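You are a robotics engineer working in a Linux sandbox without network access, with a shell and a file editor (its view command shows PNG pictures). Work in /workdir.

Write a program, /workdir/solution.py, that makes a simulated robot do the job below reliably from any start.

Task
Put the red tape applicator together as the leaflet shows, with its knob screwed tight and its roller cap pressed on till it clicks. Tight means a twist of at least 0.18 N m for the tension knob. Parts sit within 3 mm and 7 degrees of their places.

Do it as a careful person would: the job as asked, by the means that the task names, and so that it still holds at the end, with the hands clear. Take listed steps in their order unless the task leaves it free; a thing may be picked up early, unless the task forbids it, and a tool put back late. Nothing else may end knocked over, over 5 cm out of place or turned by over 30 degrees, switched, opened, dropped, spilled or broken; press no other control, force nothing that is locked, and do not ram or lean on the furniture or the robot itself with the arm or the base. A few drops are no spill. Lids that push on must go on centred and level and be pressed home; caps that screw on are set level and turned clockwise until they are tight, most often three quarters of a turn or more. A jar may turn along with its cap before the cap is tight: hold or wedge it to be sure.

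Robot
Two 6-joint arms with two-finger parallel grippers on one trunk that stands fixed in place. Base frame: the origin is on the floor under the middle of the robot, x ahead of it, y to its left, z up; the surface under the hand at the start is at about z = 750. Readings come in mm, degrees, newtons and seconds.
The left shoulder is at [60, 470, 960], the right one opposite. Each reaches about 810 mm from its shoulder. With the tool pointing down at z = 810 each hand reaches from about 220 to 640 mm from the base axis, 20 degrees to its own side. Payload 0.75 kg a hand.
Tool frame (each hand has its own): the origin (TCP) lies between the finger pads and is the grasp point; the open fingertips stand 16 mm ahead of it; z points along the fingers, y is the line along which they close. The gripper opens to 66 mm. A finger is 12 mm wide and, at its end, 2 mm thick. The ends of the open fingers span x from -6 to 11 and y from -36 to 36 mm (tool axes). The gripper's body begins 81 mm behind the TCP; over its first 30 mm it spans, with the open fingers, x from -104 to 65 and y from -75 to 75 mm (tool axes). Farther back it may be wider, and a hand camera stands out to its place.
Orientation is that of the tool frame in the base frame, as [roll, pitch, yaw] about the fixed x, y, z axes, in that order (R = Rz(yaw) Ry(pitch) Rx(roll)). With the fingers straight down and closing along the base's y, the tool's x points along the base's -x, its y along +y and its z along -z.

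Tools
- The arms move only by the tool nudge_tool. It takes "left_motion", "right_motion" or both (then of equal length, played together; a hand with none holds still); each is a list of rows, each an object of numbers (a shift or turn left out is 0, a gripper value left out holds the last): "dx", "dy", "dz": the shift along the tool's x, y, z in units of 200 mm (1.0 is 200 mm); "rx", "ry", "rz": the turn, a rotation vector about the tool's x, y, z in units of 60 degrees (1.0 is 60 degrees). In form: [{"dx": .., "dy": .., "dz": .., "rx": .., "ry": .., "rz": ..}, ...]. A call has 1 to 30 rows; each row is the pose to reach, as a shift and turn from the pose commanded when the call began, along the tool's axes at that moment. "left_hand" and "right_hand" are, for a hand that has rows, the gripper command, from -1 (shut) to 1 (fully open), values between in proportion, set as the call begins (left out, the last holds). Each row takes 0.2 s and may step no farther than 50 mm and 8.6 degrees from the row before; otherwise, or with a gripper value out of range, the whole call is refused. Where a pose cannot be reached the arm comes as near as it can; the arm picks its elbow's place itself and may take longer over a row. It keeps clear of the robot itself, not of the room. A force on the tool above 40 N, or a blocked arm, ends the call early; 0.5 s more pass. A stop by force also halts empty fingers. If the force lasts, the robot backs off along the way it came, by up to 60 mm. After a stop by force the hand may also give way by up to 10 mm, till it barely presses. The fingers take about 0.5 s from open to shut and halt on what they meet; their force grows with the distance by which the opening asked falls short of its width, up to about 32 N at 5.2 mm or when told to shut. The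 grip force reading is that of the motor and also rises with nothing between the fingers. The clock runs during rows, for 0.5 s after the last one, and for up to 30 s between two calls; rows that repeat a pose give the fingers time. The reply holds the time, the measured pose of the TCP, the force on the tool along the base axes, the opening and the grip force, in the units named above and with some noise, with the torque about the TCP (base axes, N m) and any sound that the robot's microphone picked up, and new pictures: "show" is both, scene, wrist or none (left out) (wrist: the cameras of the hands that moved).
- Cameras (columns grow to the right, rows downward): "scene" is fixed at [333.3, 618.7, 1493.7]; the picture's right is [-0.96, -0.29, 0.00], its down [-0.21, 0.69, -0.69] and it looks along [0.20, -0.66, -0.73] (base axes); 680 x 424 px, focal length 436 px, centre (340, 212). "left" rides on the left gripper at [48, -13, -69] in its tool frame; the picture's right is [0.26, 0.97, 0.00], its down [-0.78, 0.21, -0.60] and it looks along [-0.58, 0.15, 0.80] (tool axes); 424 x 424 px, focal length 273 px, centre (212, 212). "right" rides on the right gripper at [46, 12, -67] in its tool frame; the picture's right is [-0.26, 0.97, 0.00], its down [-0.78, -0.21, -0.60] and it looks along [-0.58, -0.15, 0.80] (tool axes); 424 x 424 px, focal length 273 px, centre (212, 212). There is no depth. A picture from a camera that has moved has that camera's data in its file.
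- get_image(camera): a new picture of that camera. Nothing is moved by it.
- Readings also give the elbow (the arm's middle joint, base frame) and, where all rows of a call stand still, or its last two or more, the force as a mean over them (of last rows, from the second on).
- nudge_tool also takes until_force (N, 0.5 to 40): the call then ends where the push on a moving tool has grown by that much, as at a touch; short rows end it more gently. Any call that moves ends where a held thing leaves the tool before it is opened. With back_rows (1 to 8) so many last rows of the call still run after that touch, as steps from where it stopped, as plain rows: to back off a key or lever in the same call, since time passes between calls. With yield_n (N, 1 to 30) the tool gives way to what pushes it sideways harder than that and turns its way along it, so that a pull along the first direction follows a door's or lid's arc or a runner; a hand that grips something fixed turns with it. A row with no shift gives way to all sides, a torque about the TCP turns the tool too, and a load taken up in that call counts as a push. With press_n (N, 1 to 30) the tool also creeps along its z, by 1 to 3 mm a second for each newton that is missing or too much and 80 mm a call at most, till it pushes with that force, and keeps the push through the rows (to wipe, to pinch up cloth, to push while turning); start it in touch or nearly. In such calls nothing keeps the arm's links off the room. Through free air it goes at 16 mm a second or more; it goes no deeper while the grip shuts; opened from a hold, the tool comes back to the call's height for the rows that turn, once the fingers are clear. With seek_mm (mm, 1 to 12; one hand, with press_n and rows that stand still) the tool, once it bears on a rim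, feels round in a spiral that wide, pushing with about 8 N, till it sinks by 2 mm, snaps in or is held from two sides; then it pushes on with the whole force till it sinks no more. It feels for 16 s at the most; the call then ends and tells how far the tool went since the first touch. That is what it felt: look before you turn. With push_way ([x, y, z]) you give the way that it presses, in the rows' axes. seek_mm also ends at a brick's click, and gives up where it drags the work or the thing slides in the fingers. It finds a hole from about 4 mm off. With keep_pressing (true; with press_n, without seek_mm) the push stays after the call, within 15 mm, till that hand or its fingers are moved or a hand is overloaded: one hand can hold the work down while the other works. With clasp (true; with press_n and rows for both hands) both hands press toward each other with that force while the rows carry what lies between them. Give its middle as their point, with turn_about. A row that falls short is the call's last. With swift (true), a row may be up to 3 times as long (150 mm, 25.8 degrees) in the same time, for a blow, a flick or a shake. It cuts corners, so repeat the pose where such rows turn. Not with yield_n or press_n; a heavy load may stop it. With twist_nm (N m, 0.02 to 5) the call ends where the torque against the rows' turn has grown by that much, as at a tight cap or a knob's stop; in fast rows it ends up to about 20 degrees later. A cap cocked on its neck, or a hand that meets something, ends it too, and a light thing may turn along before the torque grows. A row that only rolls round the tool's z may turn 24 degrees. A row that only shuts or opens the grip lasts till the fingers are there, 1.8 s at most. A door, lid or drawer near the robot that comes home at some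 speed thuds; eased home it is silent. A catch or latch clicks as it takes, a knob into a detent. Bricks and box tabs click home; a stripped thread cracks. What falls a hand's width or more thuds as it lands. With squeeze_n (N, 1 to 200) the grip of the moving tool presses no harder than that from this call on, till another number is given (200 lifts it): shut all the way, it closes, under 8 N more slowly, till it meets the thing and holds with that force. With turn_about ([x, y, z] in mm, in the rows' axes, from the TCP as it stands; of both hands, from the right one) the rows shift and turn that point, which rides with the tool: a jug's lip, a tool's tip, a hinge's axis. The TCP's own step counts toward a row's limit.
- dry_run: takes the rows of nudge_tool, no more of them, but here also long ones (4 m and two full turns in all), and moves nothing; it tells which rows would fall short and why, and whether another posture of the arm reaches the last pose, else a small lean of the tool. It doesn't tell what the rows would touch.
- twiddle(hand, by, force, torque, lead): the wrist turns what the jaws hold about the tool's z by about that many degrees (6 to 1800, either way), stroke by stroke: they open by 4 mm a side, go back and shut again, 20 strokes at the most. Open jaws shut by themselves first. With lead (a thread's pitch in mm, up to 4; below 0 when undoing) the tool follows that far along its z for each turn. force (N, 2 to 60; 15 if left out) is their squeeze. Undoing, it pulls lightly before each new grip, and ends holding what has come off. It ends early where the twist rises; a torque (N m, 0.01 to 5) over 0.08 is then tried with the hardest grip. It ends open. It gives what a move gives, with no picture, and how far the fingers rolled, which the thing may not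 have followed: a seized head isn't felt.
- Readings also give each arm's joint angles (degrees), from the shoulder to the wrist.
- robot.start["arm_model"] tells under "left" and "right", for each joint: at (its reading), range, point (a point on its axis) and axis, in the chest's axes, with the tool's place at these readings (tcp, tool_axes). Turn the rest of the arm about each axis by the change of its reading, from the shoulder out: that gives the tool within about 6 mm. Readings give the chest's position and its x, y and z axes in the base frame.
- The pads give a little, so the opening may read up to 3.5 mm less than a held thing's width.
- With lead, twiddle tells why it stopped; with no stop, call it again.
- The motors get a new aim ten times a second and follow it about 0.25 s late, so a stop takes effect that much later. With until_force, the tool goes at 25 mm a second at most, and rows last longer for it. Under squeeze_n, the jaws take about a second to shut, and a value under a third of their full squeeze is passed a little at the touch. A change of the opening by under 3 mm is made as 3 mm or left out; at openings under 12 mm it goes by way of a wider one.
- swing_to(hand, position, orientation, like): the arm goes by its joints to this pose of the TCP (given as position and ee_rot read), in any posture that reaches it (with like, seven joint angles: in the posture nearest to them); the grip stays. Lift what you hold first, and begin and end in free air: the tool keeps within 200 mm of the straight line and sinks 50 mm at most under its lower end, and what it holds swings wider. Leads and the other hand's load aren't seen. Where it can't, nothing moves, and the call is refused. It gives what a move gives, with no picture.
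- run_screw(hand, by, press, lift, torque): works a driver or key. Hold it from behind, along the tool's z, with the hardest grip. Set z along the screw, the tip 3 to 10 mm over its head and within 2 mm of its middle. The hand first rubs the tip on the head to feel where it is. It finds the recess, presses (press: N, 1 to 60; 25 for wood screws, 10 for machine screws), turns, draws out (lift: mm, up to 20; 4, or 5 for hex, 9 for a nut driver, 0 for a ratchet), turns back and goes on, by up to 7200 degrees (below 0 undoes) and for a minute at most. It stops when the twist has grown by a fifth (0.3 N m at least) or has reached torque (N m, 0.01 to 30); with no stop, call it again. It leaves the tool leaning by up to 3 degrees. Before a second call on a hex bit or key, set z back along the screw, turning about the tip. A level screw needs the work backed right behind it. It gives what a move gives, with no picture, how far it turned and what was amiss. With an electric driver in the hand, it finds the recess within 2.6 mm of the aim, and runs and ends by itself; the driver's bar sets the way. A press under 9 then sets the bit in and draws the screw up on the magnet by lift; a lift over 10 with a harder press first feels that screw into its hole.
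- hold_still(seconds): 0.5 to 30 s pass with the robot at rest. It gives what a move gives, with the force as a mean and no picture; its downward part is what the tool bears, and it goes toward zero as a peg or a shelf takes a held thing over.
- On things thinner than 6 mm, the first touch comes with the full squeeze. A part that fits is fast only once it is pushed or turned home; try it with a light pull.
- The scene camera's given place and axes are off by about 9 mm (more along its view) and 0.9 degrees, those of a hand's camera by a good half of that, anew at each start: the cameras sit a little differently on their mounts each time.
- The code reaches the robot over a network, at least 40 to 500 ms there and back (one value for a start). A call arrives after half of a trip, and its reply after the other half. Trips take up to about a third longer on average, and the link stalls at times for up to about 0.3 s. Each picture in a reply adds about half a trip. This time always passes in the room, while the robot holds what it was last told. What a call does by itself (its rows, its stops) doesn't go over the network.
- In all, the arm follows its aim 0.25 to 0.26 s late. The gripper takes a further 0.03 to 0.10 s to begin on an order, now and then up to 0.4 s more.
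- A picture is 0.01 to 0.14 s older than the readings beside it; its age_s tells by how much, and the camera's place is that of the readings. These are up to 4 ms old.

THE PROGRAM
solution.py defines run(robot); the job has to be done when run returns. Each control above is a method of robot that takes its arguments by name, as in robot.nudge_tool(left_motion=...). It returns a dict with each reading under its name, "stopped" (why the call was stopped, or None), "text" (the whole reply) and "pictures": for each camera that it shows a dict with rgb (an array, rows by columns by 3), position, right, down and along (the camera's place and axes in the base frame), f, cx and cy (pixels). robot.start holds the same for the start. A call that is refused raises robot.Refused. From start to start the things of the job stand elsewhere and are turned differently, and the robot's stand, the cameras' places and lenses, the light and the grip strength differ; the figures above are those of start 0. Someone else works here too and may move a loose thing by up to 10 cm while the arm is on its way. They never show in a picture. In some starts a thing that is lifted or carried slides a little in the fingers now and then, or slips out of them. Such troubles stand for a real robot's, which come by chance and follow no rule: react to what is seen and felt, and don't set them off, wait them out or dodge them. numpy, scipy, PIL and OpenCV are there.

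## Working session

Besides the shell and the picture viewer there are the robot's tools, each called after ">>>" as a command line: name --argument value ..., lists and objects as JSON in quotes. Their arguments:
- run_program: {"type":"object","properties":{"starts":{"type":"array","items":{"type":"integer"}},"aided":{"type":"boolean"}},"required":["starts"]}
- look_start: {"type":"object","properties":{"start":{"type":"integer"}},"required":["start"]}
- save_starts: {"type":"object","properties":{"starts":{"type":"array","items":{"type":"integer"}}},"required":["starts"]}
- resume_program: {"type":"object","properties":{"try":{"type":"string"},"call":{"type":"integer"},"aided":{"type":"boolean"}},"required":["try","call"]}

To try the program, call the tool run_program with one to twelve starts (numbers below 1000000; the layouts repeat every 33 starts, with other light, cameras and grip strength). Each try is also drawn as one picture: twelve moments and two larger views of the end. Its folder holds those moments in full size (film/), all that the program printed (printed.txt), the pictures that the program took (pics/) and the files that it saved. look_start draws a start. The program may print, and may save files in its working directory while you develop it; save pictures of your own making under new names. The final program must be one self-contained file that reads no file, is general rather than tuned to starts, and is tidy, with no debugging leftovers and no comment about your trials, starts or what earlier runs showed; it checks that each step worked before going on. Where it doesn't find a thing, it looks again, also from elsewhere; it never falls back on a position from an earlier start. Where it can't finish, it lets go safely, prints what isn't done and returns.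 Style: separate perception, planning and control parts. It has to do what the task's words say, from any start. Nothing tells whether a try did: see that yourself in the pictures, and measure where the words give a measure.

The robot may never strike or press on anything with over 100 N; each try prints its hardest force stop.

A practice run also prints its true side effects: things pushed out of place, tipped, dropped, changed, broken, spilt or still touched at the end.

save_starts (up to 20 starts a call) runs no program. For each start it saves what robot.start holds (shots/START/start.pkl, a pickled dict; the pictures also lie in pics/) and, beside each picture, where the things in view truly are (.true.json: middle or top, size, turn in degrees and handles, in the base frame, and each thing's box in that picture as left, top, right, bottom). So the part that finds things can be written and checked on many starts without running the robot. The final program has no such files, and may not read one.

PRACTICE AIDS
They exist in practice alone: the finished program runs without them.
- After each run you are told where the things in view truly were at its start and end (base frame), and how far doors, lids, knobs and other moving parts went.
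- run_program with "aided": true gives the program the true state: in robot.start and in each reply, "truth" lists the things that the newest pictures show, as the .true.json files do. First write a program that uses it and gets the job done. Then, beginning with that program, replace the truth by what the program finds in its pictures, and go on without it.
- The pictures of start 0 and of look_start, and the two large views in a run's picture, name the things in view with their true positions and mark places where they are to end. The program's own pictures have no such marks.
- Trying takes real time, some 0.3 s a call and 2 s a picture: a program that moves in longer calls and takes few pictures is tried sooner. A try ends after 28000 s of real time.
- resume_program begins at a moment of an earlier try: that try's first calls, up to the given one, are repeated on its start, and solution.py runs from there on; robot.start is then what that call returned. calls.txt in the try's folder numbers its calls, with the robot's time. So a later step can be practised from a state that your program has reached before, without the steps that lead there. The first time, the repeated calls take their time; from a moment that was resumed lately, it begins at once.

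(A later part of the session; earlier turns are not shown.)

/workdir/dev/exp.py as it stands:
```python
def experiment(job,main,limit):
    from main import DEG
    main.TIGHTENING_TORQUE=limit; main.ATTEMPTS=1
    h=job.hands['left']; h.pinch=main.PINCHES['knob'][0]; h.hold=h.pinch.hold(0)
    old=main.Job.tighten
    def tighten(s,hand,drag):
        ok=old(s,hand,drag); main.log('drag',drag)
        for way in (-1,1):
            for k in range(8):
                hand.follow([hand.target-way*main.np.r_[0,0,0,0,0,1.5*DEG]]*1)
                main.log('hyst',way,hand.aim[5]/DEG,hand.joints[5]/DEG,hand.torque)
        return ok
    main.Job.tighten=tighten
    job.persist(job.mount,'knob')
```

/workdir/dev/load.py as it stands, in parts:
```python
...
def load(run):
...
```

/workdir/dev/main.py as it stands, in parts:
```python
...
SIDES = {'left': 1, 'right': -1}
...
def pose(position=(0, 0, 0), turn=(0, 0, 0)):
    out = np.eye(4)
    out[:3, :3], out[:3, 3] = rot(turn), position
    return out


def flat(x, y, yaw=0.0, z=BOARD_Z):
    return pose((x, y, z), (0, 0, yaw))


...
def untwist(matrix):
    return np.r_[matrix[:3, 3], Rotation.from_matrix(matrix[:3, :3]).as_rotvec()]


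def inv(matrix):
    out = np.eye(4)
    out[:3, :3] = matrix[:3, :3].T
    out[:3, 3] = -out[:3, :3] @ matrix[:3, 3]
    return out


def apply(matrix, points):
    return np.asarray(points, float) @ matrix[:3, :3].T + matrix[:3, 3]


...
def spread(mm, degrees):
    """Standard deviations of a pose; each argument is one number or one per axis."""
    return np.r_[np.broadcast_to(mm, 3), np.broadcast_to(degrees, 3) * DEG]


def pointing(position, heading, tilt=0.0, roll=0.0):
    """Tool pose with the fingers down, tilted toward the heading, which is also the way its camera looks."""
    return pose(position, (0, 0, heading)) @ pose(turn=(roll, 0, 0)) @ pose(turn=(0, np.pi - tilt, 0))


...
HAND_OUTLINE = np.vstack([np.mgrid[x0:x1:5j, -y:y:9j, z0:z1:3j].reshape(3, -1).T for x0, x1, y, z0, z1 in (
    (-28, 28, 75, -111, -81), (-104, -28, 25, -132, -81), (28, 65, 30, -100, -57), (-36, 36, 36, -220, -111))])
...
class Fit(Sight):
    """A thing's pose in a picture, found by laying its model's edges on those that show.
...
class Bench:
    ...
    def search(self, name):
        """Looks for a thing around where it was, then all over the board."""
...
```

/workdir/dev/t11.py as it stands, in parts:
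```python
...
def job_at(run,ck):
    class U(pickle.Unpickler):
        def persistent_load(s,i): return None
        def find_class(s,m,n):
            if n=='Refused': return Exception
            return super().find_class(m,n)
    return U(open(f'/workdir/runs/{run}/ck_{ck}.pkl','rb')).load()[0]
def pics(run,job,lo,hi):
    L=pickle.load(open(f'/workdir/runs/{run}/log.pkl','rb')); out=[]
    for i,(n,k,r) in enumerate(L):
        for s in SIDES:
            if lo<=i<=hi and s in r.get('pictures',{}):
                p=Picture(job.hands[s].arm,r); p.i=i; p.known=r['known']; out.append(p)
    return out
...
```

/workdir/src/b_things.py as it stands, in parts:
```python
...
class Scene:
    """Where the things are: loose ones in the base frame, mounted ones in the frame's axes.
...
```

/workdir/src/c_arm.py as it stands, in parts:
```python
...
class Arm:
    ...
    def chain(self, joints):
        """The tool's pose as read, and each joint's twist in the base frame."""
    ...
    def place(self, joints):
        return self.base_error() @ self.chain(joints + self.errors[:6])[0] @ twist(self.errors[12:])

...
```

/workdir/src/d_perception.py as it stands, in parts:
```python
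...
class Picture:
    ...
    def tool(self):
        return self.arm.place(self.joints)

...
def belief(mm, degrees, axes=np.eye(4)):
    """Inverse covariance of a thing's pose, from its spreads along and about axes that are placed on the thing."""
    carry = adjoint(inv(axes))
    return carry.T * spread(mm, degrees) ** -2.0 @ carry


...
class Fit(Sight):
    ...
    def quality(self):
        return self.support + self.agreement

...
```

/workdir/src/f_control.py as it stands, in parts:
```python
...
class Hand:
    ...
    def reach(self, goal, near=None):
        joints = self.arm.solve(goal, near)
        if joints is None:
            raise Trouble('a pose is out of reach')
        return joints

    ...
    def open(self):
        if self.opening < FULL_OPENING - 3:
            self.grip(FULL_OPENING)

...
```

View /workdir/runs/029_start31/film.png

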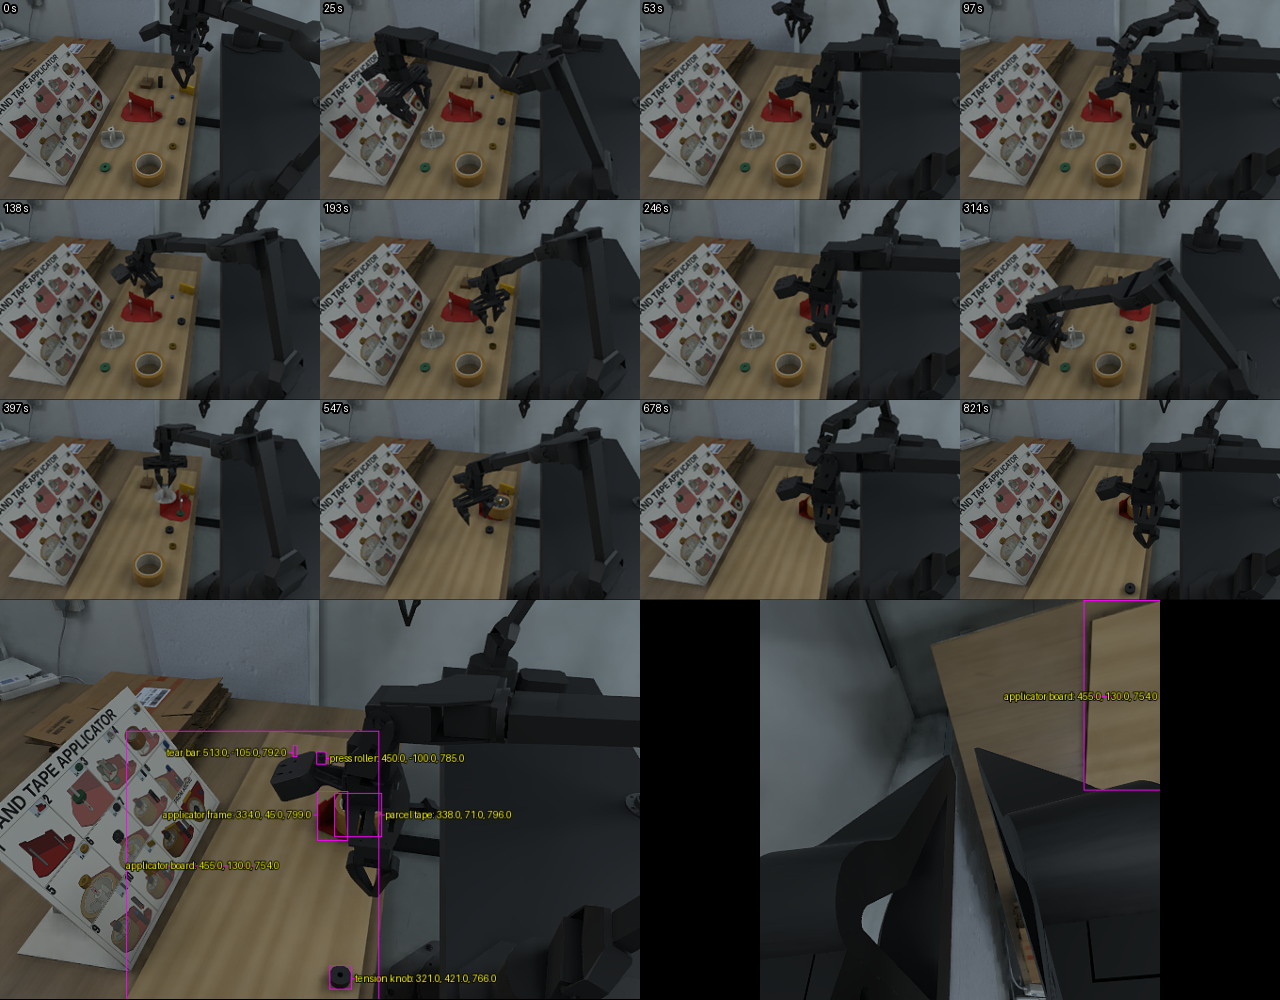

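```bash
cd /workdir && ls runs/029_start25/ runs/029_start25/pics | tail -32 | tr '\n' ' '; cat dev/mont.py; cat dev/t37.py
```

```text
024_right.json 024_right.png 027_right.json 027_right.png 030_right.json 030_right.png 033_right.json 033_right.png 035_right.json 035_right.png 039_right.json 039_right.png 041_right.json 041_right.png 044_right.json 044_right.png 047_right.json 047_right.png 055_left.json 055_left.png 058_left.json 058_left.png 061_left.json 061_left.png 063_left.json 063_left.png 066_left.json 066_left.png 071_left.json 071_left.png 078_left.json 078_left.png import sys, cv2, numpy as np
def mont(ims, cols, scale=1, labels=None):
    h=max(i.shape[0] for i in ims); w=max(i.shape[1] for i in ims)
    rows=(len(ims)+cols-1)//cols
    out=np.zeros((rows*h,cols*w,3),np.uint8)
    for k,i in enumerate(ims):
        i=i.copy()
        if labels: cv2.putText(i,str(labels[k]),(4,14),0,0.45,(0,255,255),1)
        out[k//cols*h:k//cols*h+i.shape[0],k%cols*w:k%cols*w+i.shape[1]]=i
    if scale!=1: out=cv2.resize(out,None,fx=scale,fy=scale,interpolation=cv2.INTER_CUBIC if scale>1 else cv2.INTER_AREA)
    return out
if __name__=='__main__':
    out=sys.argv[1]; cols=int(sys.argv[2]); sc=float(sys.argv[3])
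    fs=sys.argv[4:]
    cv2.imwrite(out,mont([cv2.imread(f) for f in fs],cols,sc,['/'.join(f.split('/')[-3::2]) for f in fs]))
from t11 import *
import glob,re
from multiprocessing import Pool
WANT=os.environ.get('W','').split(',')
def do(run):
    out=[]; txt=open(f'/workdir/runs/{run}/out.txt').read().split('\n')
    looks=[int(l.split()[0]) for l in txt if 'in hand' in l]; grips=[int(l.split()[0]) for l in txt if 'gripped' in l]+[9999]
    cks=[int(l.split()[0]) for l in txt if l.endswith('ck put_on')]; done=set()
    for ck in cks:
        nxt=min(g for g in grips if g>ck); g0=max(g for g in grips if g<ck)
        if nxt in done: continue
        done.add(nxt)
        job=job_at(run,ck); h=[h for h in job.hands.values() if h.held][0]; name=h.held[0]
        if name not in WANT: continue
        off=np.array(re.search(r'gripped \[(.*?)\]',[l for l in txt if l.startswith(f'{g0} ') and 'gripped' in l][0]).group(1).split(),float)
        P=[p for p in pics(run,job,g0,nxt) if p.i in looks and p.arm is h.arm]
        held=inv(h.hold); held[:3,3]-=(off@P[0].tool()[:3,:3])*(1,0,1); held=(name,held); s=f'{run[:3]}_{run[9:]} {name}'
        for k,p in enumerate(P):
            p.held=held; f=fit_held(p,h.pinch.pad,k>0)
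            F=inv(p.tool())@f.place; d=(F-held[1])[:3,3]
            s+=f' | {f.quality():.2f}'+(f' {d.round(1)}{(untwist(F@inv(held[1]))[3:]/DEG).round(1) if k==0 else ""}' if abs(d).max()>.45 or k==0 else '')
            if f.quality()>1: held=(name,F)
        out.append(s)
    return out
if __name__=='__main__':
    runs=[d.split('/')[-1] for p in sys.argv[1:] for d in sorted(glob.glob(f'/workdir/runs/{p}*'))]
    print(*sum(Pool(2).map(do,runs),[]),sep='\n')
```

View /workdir/runs/029_start25/fit_058_frame.jpg

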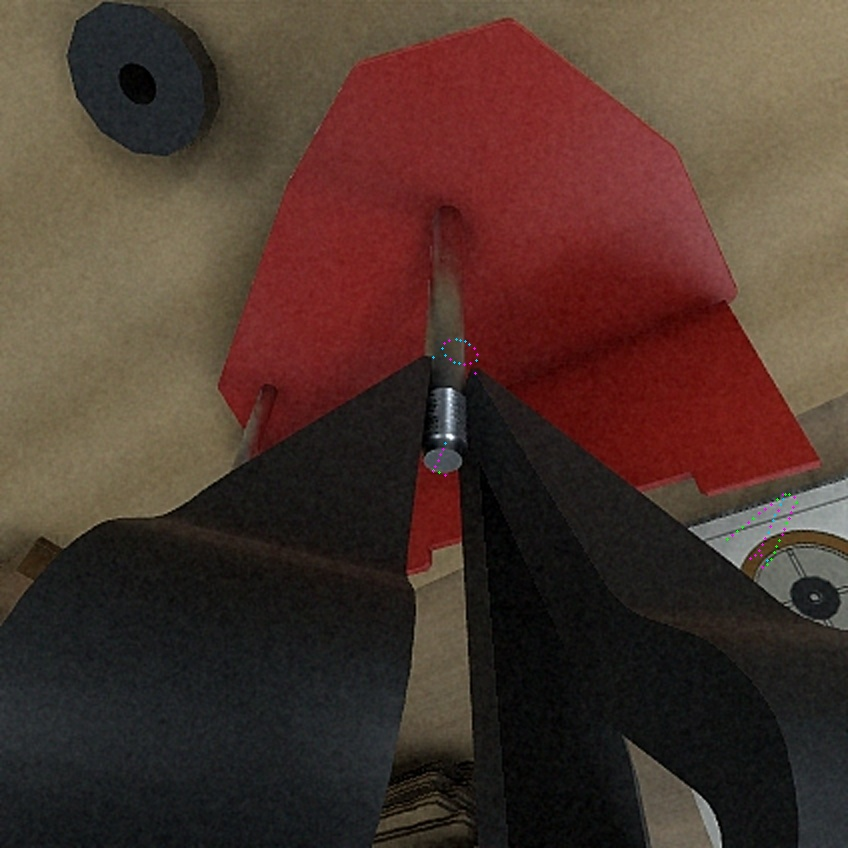

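```bash
cd /workdir && grep -h "in hand" -B3 runs/02[679]*/out.txt | grep -A2 "gripped.* [78]\.[0-9]0$" | grep "in hand" | cut -c1-120; cat > dev/t41.py <<'E'
from t11 import *
main.log=lambda *a:None
job=job_at('029_start25',58); h=job.hands['left']; p=pics('029_start25',job,58,58)[0]; p.held=('frame',inv(h.hold))
g=p.tool()@p.held[1]; print(p.known['frame'])
axes=inv(p.held[1])@pose(h.pinch.pad)
for co in ((8,6,4,3),(18,14,12,10,8,6,4,3)):
  for pr in (belief((1.5,.3,1.5),(.7,2,1),axes),belief((1.5,.3,1.5),(1.5,3,6),axes)):
    f=Fit(p,Scene(),'frame',g,pr,co); print(untwist(inv(g@axes)@f.place@axes)/spread(1,1),f.count,f.quality())
E
cd dev; OMP_NUM_THREADS=1 python3 t41.py
```

```text
59   in hand [-0.2 -0.0 0.1] [-0.3 0.3 0.3] 188 0.99 0.96 7.20
75   in hand [-0.0 0.0 0.0] [-0.2 0.0 -0.0] 410 0.92 0.88 7.00
75   in hand [-0.2 -0.6 -0.1] [0.9 -0.1 -1.0] 203 1.00 0.99 7.00
97   in hand [0.1 0.1 -0.1] [0.1 -0.1 0.1] 340 0.95 0.94 7.00
72   in hand [0.3 -0.2 0.1] [0.6 -0.4 -0.3] 249 0.96 0.96 7.20
76   in hand [-0.3 0.2 0.1] [0.4 0.5 -0.2] 235 0.97 0.96 7.20
57   in hand [0.3 -0.1 0.1] [0.4 -0.4 -0.0] 238 1.00 1.00 7.00
79   in hand [-0.0 -0.2 0.7] [-1.2 0.7 0.6] 240 0.85 0.85 7.00
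104   in hand [0.6 -0.5 0.5] [-0.1 -0.7 0.3] 483 0.94 0.94 7.00
125   in hand [0.1 0.0 0.6] [-0.6 0.4 0.6] 228 0.93 0.92 7.00
73   in hand [0.0 0.0 0.2] [0.1 -0.2 -0.1] 366 0.88 0.89 7.00
78   in hand [-0.0 -0.1 -0.3] [1.8 0.1 -0.3] 379 0.94 0.92 7.00
75   in hand [0.7 -0.1 0.3] [0.5 -1.0 -0.2] 253 0.94 0.94 7.20
60   in hand [-0.1 -0.2 0.4] [-1.0 0.3 0.3] 134 0.99 0.93 7.00
91   in hand [-1.5 -1.7 -1.3] [-0.9 -0.6 2.0] 308 0.95 0.94 7.00
77   in hand [-0.1 -0.1 -0.6] [0.1 -0.1 0.1] 467 0.94 0.91 7.20
116   in hand [0.4 -0.4 0.6] [-1.7 -0.4 1.0] 484 0.89 0.92 7.00
134   in hand [0.1 -0.3 -1.1] [-0.4 -0.5 0.1] 193 1.00 0.97 7.00
74   in hand [-0.0 -0.2 0.4] [0.1 0.4 0.2] 233 0.93 0.96 7.00
57   in hand [0.1 -0.1 0.2] [-0.8 -0.1 0.0] 237 0.96 0.95 7.10
85   in hand [-0.3 -0.1 0.1] [0.1 0.5 0.4] 346 0.99 0.97 7.10
106   in hand [-0.2 3.6 -2.1] [4.7 0.8 0.8] 286 0.96 0.96 7.10
76   in hand [-0.1 -0.2 -0.9] [0.2 0.5 0.1] 324 0.90 0.91 7.00
58   in hand [-0.2 0.2 -0.1] [0.1 0.2 -0.5] 312 0.98 0.82 7.00
58   in hand [0.1 -79.7 -0.1] [-50.6 0.2 -79.5] 68 0.53 0.47 7.20
72   in hand [-0.2 0.0 0.3] [0.3 0.5 0.1] 338 0.93 0.87 7.10
77   in hand [0.3 0.6 1.1] [2.2 -0.5 -0.8] 370 0.92 0.86 7.00
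94   in hand [-0.4 -0.1 -0.6] [-0.1 0.3 -0.2] 225 0.97 0.97 7.20
79   in hand [-0.3 0.3 -0.7] [-0.7 -0.3 -0.2] 255 0.99 0.99 7.00
58   in hand [-0.5 -0.1 -0.2] [0.7 0.3 0.1] 221 1.00 0.89 7.10
77   in hand [-0.2 -0.1 -0.0] [-0.3 0.3 0.1] 449 0.86 0.86 7.00
{'name': 'applicator frame', 'centre': [439.0, 129.0, 817.0], 'size': [170.0, 102.0, 83.0], 'yaw': -95.0, 'tilt': 11, 'foot_top_z': [758.0, 876.0]}
[-3.01  0.4   1.2   0.22  9.5   1.93] 387 0.5618904726181546
[-1.04  0.23  0.17  0.75 10.66  3.93] 445 1.6363025599443994
[-0.46 -0.02  0.36  0.47 10.41  4.18] 448 1.7848657656555775
[-0.46 -0.    0.36  0.48 10.42  4.19] 448 1.7893453400195694
```

```bash
cd /workdir && cat >> dev/exp.py <<'E'
def probe(job,main):
    import re, itertools
    from main import np,DEG,pointing,untwist,inv,spread,apply,HAND_OUTLINE,flat
    h=job.hands['right']; back=inv(h.arm.chain(h.aim)[0])
    row=lambda P: dict(zip(('dx','dy','dz','rx','ry','rz'),map(float,untwist(back@P)/spread(200,60))))
    for (tilt,head,roll),y,z in itertools.product(((0,0,0),(35,0,0),(35,0,90),(35,30,0),(0,90,0)),(0,-100,-200,-300),(780,880)):
        P=[pointing((x,y,z),head*DEG,tilt*DEG)@flat(0,0,roll*DEG,0) for x in (400,100)]
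        try: t=h.robot.dry_run(right_motion=[row(p) for p in P])['text']
        except Exception as e: t=str(e)
        m=re.findall(r'row (\d): ([^;]*); short by ([\d.]+) mm and ([\d.]+)',t)
        if m and m[-1][0]=='2':
            Q=main.pose((float(m[-1][2]),0,0))@P[1]; pts=apply(Q,HAND_OUTLINE); k=np.hypot(*pts[:,:2].T).argmin()
            main.log(tilt,head,roll,y,z,m[-1][1][-22:],m[-1][3],'x',Q[0,3],'minx',pts[:,0].min(),'r',np.hypot(*pts[k,:2]),pts[k])
        else: main.log(tilt,head,roll,y,z,t[:150].replace('\n',' '))
E
echo "029_start31 45 probe" > resume.txt; ls runs/029_start31/ck_4*
```

```text
runs/029_start31/ck_46.pkl
```

```bash
cd /workdir && echo "029_start31 46 probe" > resume.txt
```

```text
(no output)
```

>>> resume_program --try "029_start31" --call 46

```text
start 31: the program crashed; ended at 159 s after 40 calls; force stops 0; side effects: none; picture: runs/030_start31/film.png
truly, at the start (base frame, mm): applicator frame middle [499.0, 118.0, 799.0], turned 159.0 degrees; brake ring middle [539.0, 383.0, 762.0], turned -85.0 degrees; tape hub middle [557.0, 260.0, 784.0], turned -166.0 degrees; parcel tape middle [395.0, 375.0, 782.0], turned 92.0 degrees; pressure collar middle [338.0, 253.0, 762.0], turned 119.0 degrees; press roller middle [450.0, -100.0, 785.0], turned 132.0 degrees; tear bar middle [513.0, -105.0, 792.0], turned -90.0 degrees; palm grip middle [325.0, -78.0, 779.0], turned 159.0 degrees; tension knob middle [323.0, 127.0, 766.0], turned 162.0 degrees; roller cap middle [382.0, -26.0, 765.0], turned 12.0 degrees; slotted holder middle [515.0, -105.0, 768.0], turned -90.0 degrees; applicator board middle [455.0, 130.0, 754.0], turned -90.0 degrees
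truly, at the end (base frame, mm): applicator frame middle [499.0, 118.0, 799.0], turned 159.0 degrees; brake ring middle [539.0, 383.0, 762.0], turned -85.0 degrees; tape hub middle [557.0, 260.0, 784.0], turned -166.0 degrees; parcel tape middle [395.0, 375.0, 782.0], turned 92.0 degrees; pressure collar middle [338.0, 253.0, 762.0], turned 119.0 degrees; press roller middle [450.0, -100.0, 785.0], turned 132.0 degrees; tear bar middle [513.0, -105.0, 792.0], turned -90.0 degrees; palm grip middle [325.0, -78.0, 779.0], turned 159.0 degrees; tension knob middle [323.0, 127.0, 766.0], turned 162.0 degrees; roller cap middle [382.0, -26.0, 765.0], turned 12.0 degrees; applicator board middle [455.0, 130.0, 754.0], turned -90.0 degrees; slotted holder middle [515.0, -105.0, 768.0], turned -90.0 degrees; applicator leaflet middle [738.0, 256.0, 883.0], turned -89.0 degrees
truly, parts that move: flat cup carton first short base flap turns from 90 (shut) to 0 (open) degrees: 0.1 at the start, 0.1 to 0.1 on the way, 0.1 at the end; flat cup carton second long base flap turns from 90 (shut) to 0 (open) degrees: 0 at the start, 0 to 0 on the way, 0 at the end; used tissue carton first short base flap turns from 90 (shut) to 0 (open) degrees: -8.8 at the start, -8.8 to -8.8 on the way, -8.8 at the end; flat sock carton second long base flap turns from 90 (shut) to 0 (open) degrees: -0 at the start, -0 to -0 on the way, -0 at the end; flat sock carton first long base flap turns from 90 (shut) to 0 (open) degrees: 0 at the start, 0 to 0 on the way, 0 at the end; used tissue carton first long base flap turns from 90 (shut) to 0 (open) degrees: -9.8 at the start, -9.8 to -9.8 on the way, -9.8 at the end; flat biscuit carton first long base flap turns from 90 (shut) to 0 (open) degrees: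 0 at the start, 0 to 0 on the way, 0 at the end; flat cup carton first long base flap turns from 90 (shut) to 0 (open) degrees: 0 at the start, 0 to 0 on the way, 0 at the end
Traceback (most recent call last):
  File "solution.py", line 40, in run
    finally: main.log('end t',R.log[-1][2]['t']); R.save()
                              ~~~~~~~~~~~~^^^^^
KeyError: 't'
```

```bash
cd /workdir && cat runs/030*/out.txt | cut -c1-200
```

```text
47 0 0 0 0 780 right hand would fall short: row 1, 2 (row 1: the arm would meet the other arm; short by 28.0 mm and 0.0 degrees; no clear posture reaches the last po
48 0 0 0 0 880 uld meet the other arm 0.0 x 400.00 minx 335.00 r 335.00 [335.0 0.0 980.0]
49 0 0 0 -100 780  meet the robot's body 0.0 x 213.00 minx 148.00 r 163.72 [148.0 -70.0 880.0]
50 0 0 0 -100 880 every row is in reach
51 0 0 0 -200 780  meet the robot's body 0.0 x 212.00 minx 147.00 r 222.44 [184.0 -125.0 891.0]
52 0 0 0 -200 880 every row is in reach
53 0 0 0 -300 780  meet the robot's body 0.0 x 213.00 minx 148.00 r 291.29 [185.0 -225.0 891.0]
54 0 0 0 -300 880 every row is in reach
55 35 0 0 0 780  meet the robot's body 0.0 x 286.00 minx 130.32 r 130.32 [130.3 0.0 939.6]
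56 35 0 0 0 880 right hand would fall short: row 1, 2 (row 1: the arm would meet the other arm; short by 14.0 mm and 1.0 degrees; another posture of the arm reaches t
57 35 0 0 -100 780  meet the robot's body 0.0 x 286.00 minx 130.32 r 145.19 [130.3 -64.0 939.6]
58 35 0 0 -100 880 every row is in reach
59 35 0 0 -200 780  meet the robot's body 0.0 x 286.00 minx 130.32 r 209.48 [130.3 -164.0 939.6]
60 35 0 0 -200 880 every row is in reach
61 35 0 0 -300 780  meet the robot's body 0.0 x 286.00 minx 130.32 r 294.42 [130.3 -264.0 939.6]
62 35 0 0 -300 880 every row is in reach
63 35 0 90 0 780 right hand would fall short: row 1, 2 (row 1: joint 6 at its end (1 is at the shoulder); short by 31.0 mm and 6.0 degrees; no clear posture reaches th
64 35 0 90 0 880 right hand would fall short: row 1, 2 (row 1: the arm would meet the other arm; short by 14.0 mm and 3.0 degrees; another posture of the arm reaches t
65 35 0 90 -100 780 right hand would fall short: row 1, 2 (row 1: joint 6 at its end (1 is at the shoulder); short by 50.0 mm and 11.0 degrees; no clear posture reaches t
66 35 0 90 -100 880 (1 is at the shoulder) 1.0 x 401.00 minx 245.32 r 253.53 [245.3 -64.0 1039.6]
67 35 0 90 -200 780 right hand would fall short: row 1, 2 (row 1: joint 6 at its end (1 is at the shoulder); short by 52.0 mm and 14.0 degrees; no clear posture reaches t
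68 35 0 90 -200 880 (1 is at the shoulder) 1.0 x 391.00 minx 235.32 r 286.83 [235.3 -164.0 1039.6]
69 35 0 90 -300 780 right hand would fall short: row 1, 2 (row 1: joint 6 at its end (1 is at the shoulder); short by 49.0 mm and 16.0 degrees; no clear posture reaches t
70 35 0 90 -300 880 (1 is at the shoulder) 1.0 x 376.00 minx 220.32 r 343.86 [220.3 -264.0 1039.6]
71 35 30 0 0 780  meet the robot's body 0.0 x 281.00 minx 128.18 r 136.41 [128.2 -46.7 939.6]
72 35 30 0 0 880 uld meet the other arm 0.0 x 339.00 minx 186.18 r 191.94 [186.2 -46.7 1039.6]
73 35 30 0 -100 780  meet the robot's body 0.0 x 281.00 minx 128.18 r 185.82 [168.5 -78.3 854.9]
74 35 30 0 -100 880 every row is in reach
75 35 30 0 -200 780  meet the robot's body 0.0 x 281.00 minx 128.18 r 245.36 [168.5 -178.3 854.9]
76 35 30 0 -200 880 every row is in reach
77 35 30 0 -300 780 right hand would fall short: row 1, 2 (row 1: the arm can't take that pose from this posture; short by 53.0 mm and 8.0 degrees; no clear posture reach
78 35 30 0 -300 880 every row is in reach
79 0 90 0 0 780 right hand would fall short: row 1, 2 (row 1: the arm would meet the other arm; short by 30.0 mm and 5.0 degrees; no clear posture reaches the last po
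80 0 90 0 0 880 right hand would fall short: row 1, 2 (row 1: the arm would meet the other arm; short by 4.0 mm and 1.0 degrees; another posture of the arm reaches th
81 0 90 0 -100 780  meet the robot's body 0.0 x 244.00 minx 169.00 r 183.70 [169.0 -72.0 876.0]
82 0 90 0 -100 880 every row is in reach
83 0 90 0 -200 780  meet the robot's body 0.0 x 244.00 minx 169.00 r 239.12 [219.0 -96.0 912.0]
84 0 90 0 -200 880 every row is in reach
85 0 90 0 -300 780  meet the robot's body 0.0 x 244.00 minx 169.00 r 293.90 [219.0 -196.0 912.0]
86 0 90 0 -300 880 every row is in reach
```

```bash
cd /workdir && sed -i "s/finally: main.log('end t',R.log\[-1\]\[2\]\['t'\])/finally: main.log('end t',R.log[-1][2].get('t'))/" dev/harness.py && cp dev/harness.py solution.py && cat > dev/t42.py <<'E'
from load import *
import glob,re
for d in sorted(glob.glob('/workdir/runs/02[679]*')):
    L=pickle.load(open(d+'/log.pkl','rb')); best=(999,); bad=[]
    for i,(n,k,r) in enumerate(L):
        for s in SIDES:
            P=pose(r[s+'_position'],Rotation.from_euler('xyz',r[s+'_ee_rot'],degrees=True).as_rotvec()); q=apply(P,HAND_OUTLINE); q=q[q[:,2]<880]
            if len(q):
                j=q[:,0].argmin()
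                if q[j,0]<best[0]: best=(q[j,0].round(),i,s,q[j].round(),HAND_OUTLINE[apply(P,HAND_OUTLINE)[:,2]<880][j])
        m=re.search(r'out of reach.*?\((.*?)\)\n',r['text'])
        if m: bad.append((i,m.group(1)[:75]))
    print(d[14:],best,bad[:3],len(bad))
E
cd dev; python3 t42.py
```

```text
026_start10 (np.float64(205.0), 93, 'left', array([205., 210., 869.]), array([ 28., -75., -96.])) [] 0
026_start11 (np.float64(212.0), 50, 'right', array([ 212., -144.,  880.]), array([ 65. ,   7.5, -57. ])) [] 0
026_start12 (np.float64(268.0), 266, 'right', array([ 268., -197.,  875.]), array([-104.,  -25., -132.])) [] 0
026_start14 (np.float64(293.0), 271, 'right', array([ 293., -196.,  840.]), array([-104.,  -25., -132.])) [] 0
026_start6 (np.float64(250.0), 239, 'right', array([ 250., -236.,  856.]), array([-104.,  -25., -132.])) [] 0
026_start7 (np.float64(193.0), 474, 'left', array([ 193., -114.,  867.]), array([ 65., -30., -57.])) [] 0
026_start8 (np.float64(287.0), 301, 'right', array([ 287., -186.,  872.]), array([-104.,  -25., -132.])) [] 0
026_start9 (np.float64(202.0), 102, 'left', array([202., 187., 870.]), array([ 28., -75., -81.])) [] 0
027_start11 (np.float64(213.0), 55, 'right', array([ 213., -112.,  864.]), array([ 28.,  75., -81.])) [] 0
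027_start14 (np.float64(286.0), 241, 'right', array([ 286., -201.,  865.]), array([-104.,  -25., -132.])) [] 0
027_start15 (np.float64(220.0), 520, 'right', array([ 220., -252.,  873.]), array([ 65.,  30., -57.])) [] 0
027_start16 (np.float64(243.0), 53, 'left', array([243.,   3., 857.]), array([ 28., -75., -81.])) [] 0
027_start17 (np.float64(222.0), 531, 'right', array([ 222., -292.,  861.]), array([ 65., -30., -57.])) [] 0
027_start8 (np.float64(283.0), 314, 'right', array([ 283., -184.,  849.]), array([-104.,  -25., -132.])) [] 0
029_start18 (np.float64(186.0), 165, 'left', array([186., 201., 879.]), array([ 28., -75., -81.])) [] 0
029_start20 (np.float64(156.0), 204, 'left', array([156., 166., 879.]), array([ 28., -75., -81.])) [(200, "row 13: the arm would meet the robot's body; short by 7.0 mm and 0.0 degree")] 1
029_start21 (np.float64(285.0), 288, 'right', array([ 285., -122.,  871.]), array([-28., -75., -96.])) [] 0
029_start22 (np.float64(172.0), 194, 'left', array([172.,  79., 880.]), array([ 65., -30., -57.])) [] 0
029_start23 (np.float64(256.0), 191, 'left', array([256., 377., 858.]), array([ 65., -30., -57.])) [] 0
029_start25 (999,) [] 0
029_start26 (np.float64(239.0), 78, 'left', array([239.,  74., 878.]), array([ 65. ,  30. , -78.5])) [] 0
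029_start27 (np.float64(200.0), 139, 'left', array([200.,  15., 874.]), array([ 65., -30., -57.])) [] 0
029_start28 (np.float64(267.0), 264, 'right', array([ 267., -201.,  850.]), array([-104.,  -25., -132.])) [] 0
029_start29 (np.float64(255.0), 53, 'left', array([255., -22., 865.]), array([ 28., -75., -81.])) [] 0
029_start30 (np.float64(242.0), 204, 'left', array([242.,  17., 876.]), array([ 65., -30., -57.])) [] 0
029_start31 (np.float64(143.0), 245, 'right', array([143., -58., 871.]), array([-104.,  -25., -132.])) [(244, "row 5: the arm would meet the robot's body; short by 12.0 mm and 0.0 degree"), (254, "row 5: the arm would meet the robot's body; short by 11.0 mm and 0.0 degree"), (264, "row 5: the arm would meet the robot's body; short by 12.0 mm and 0.0 degree")] 7
```

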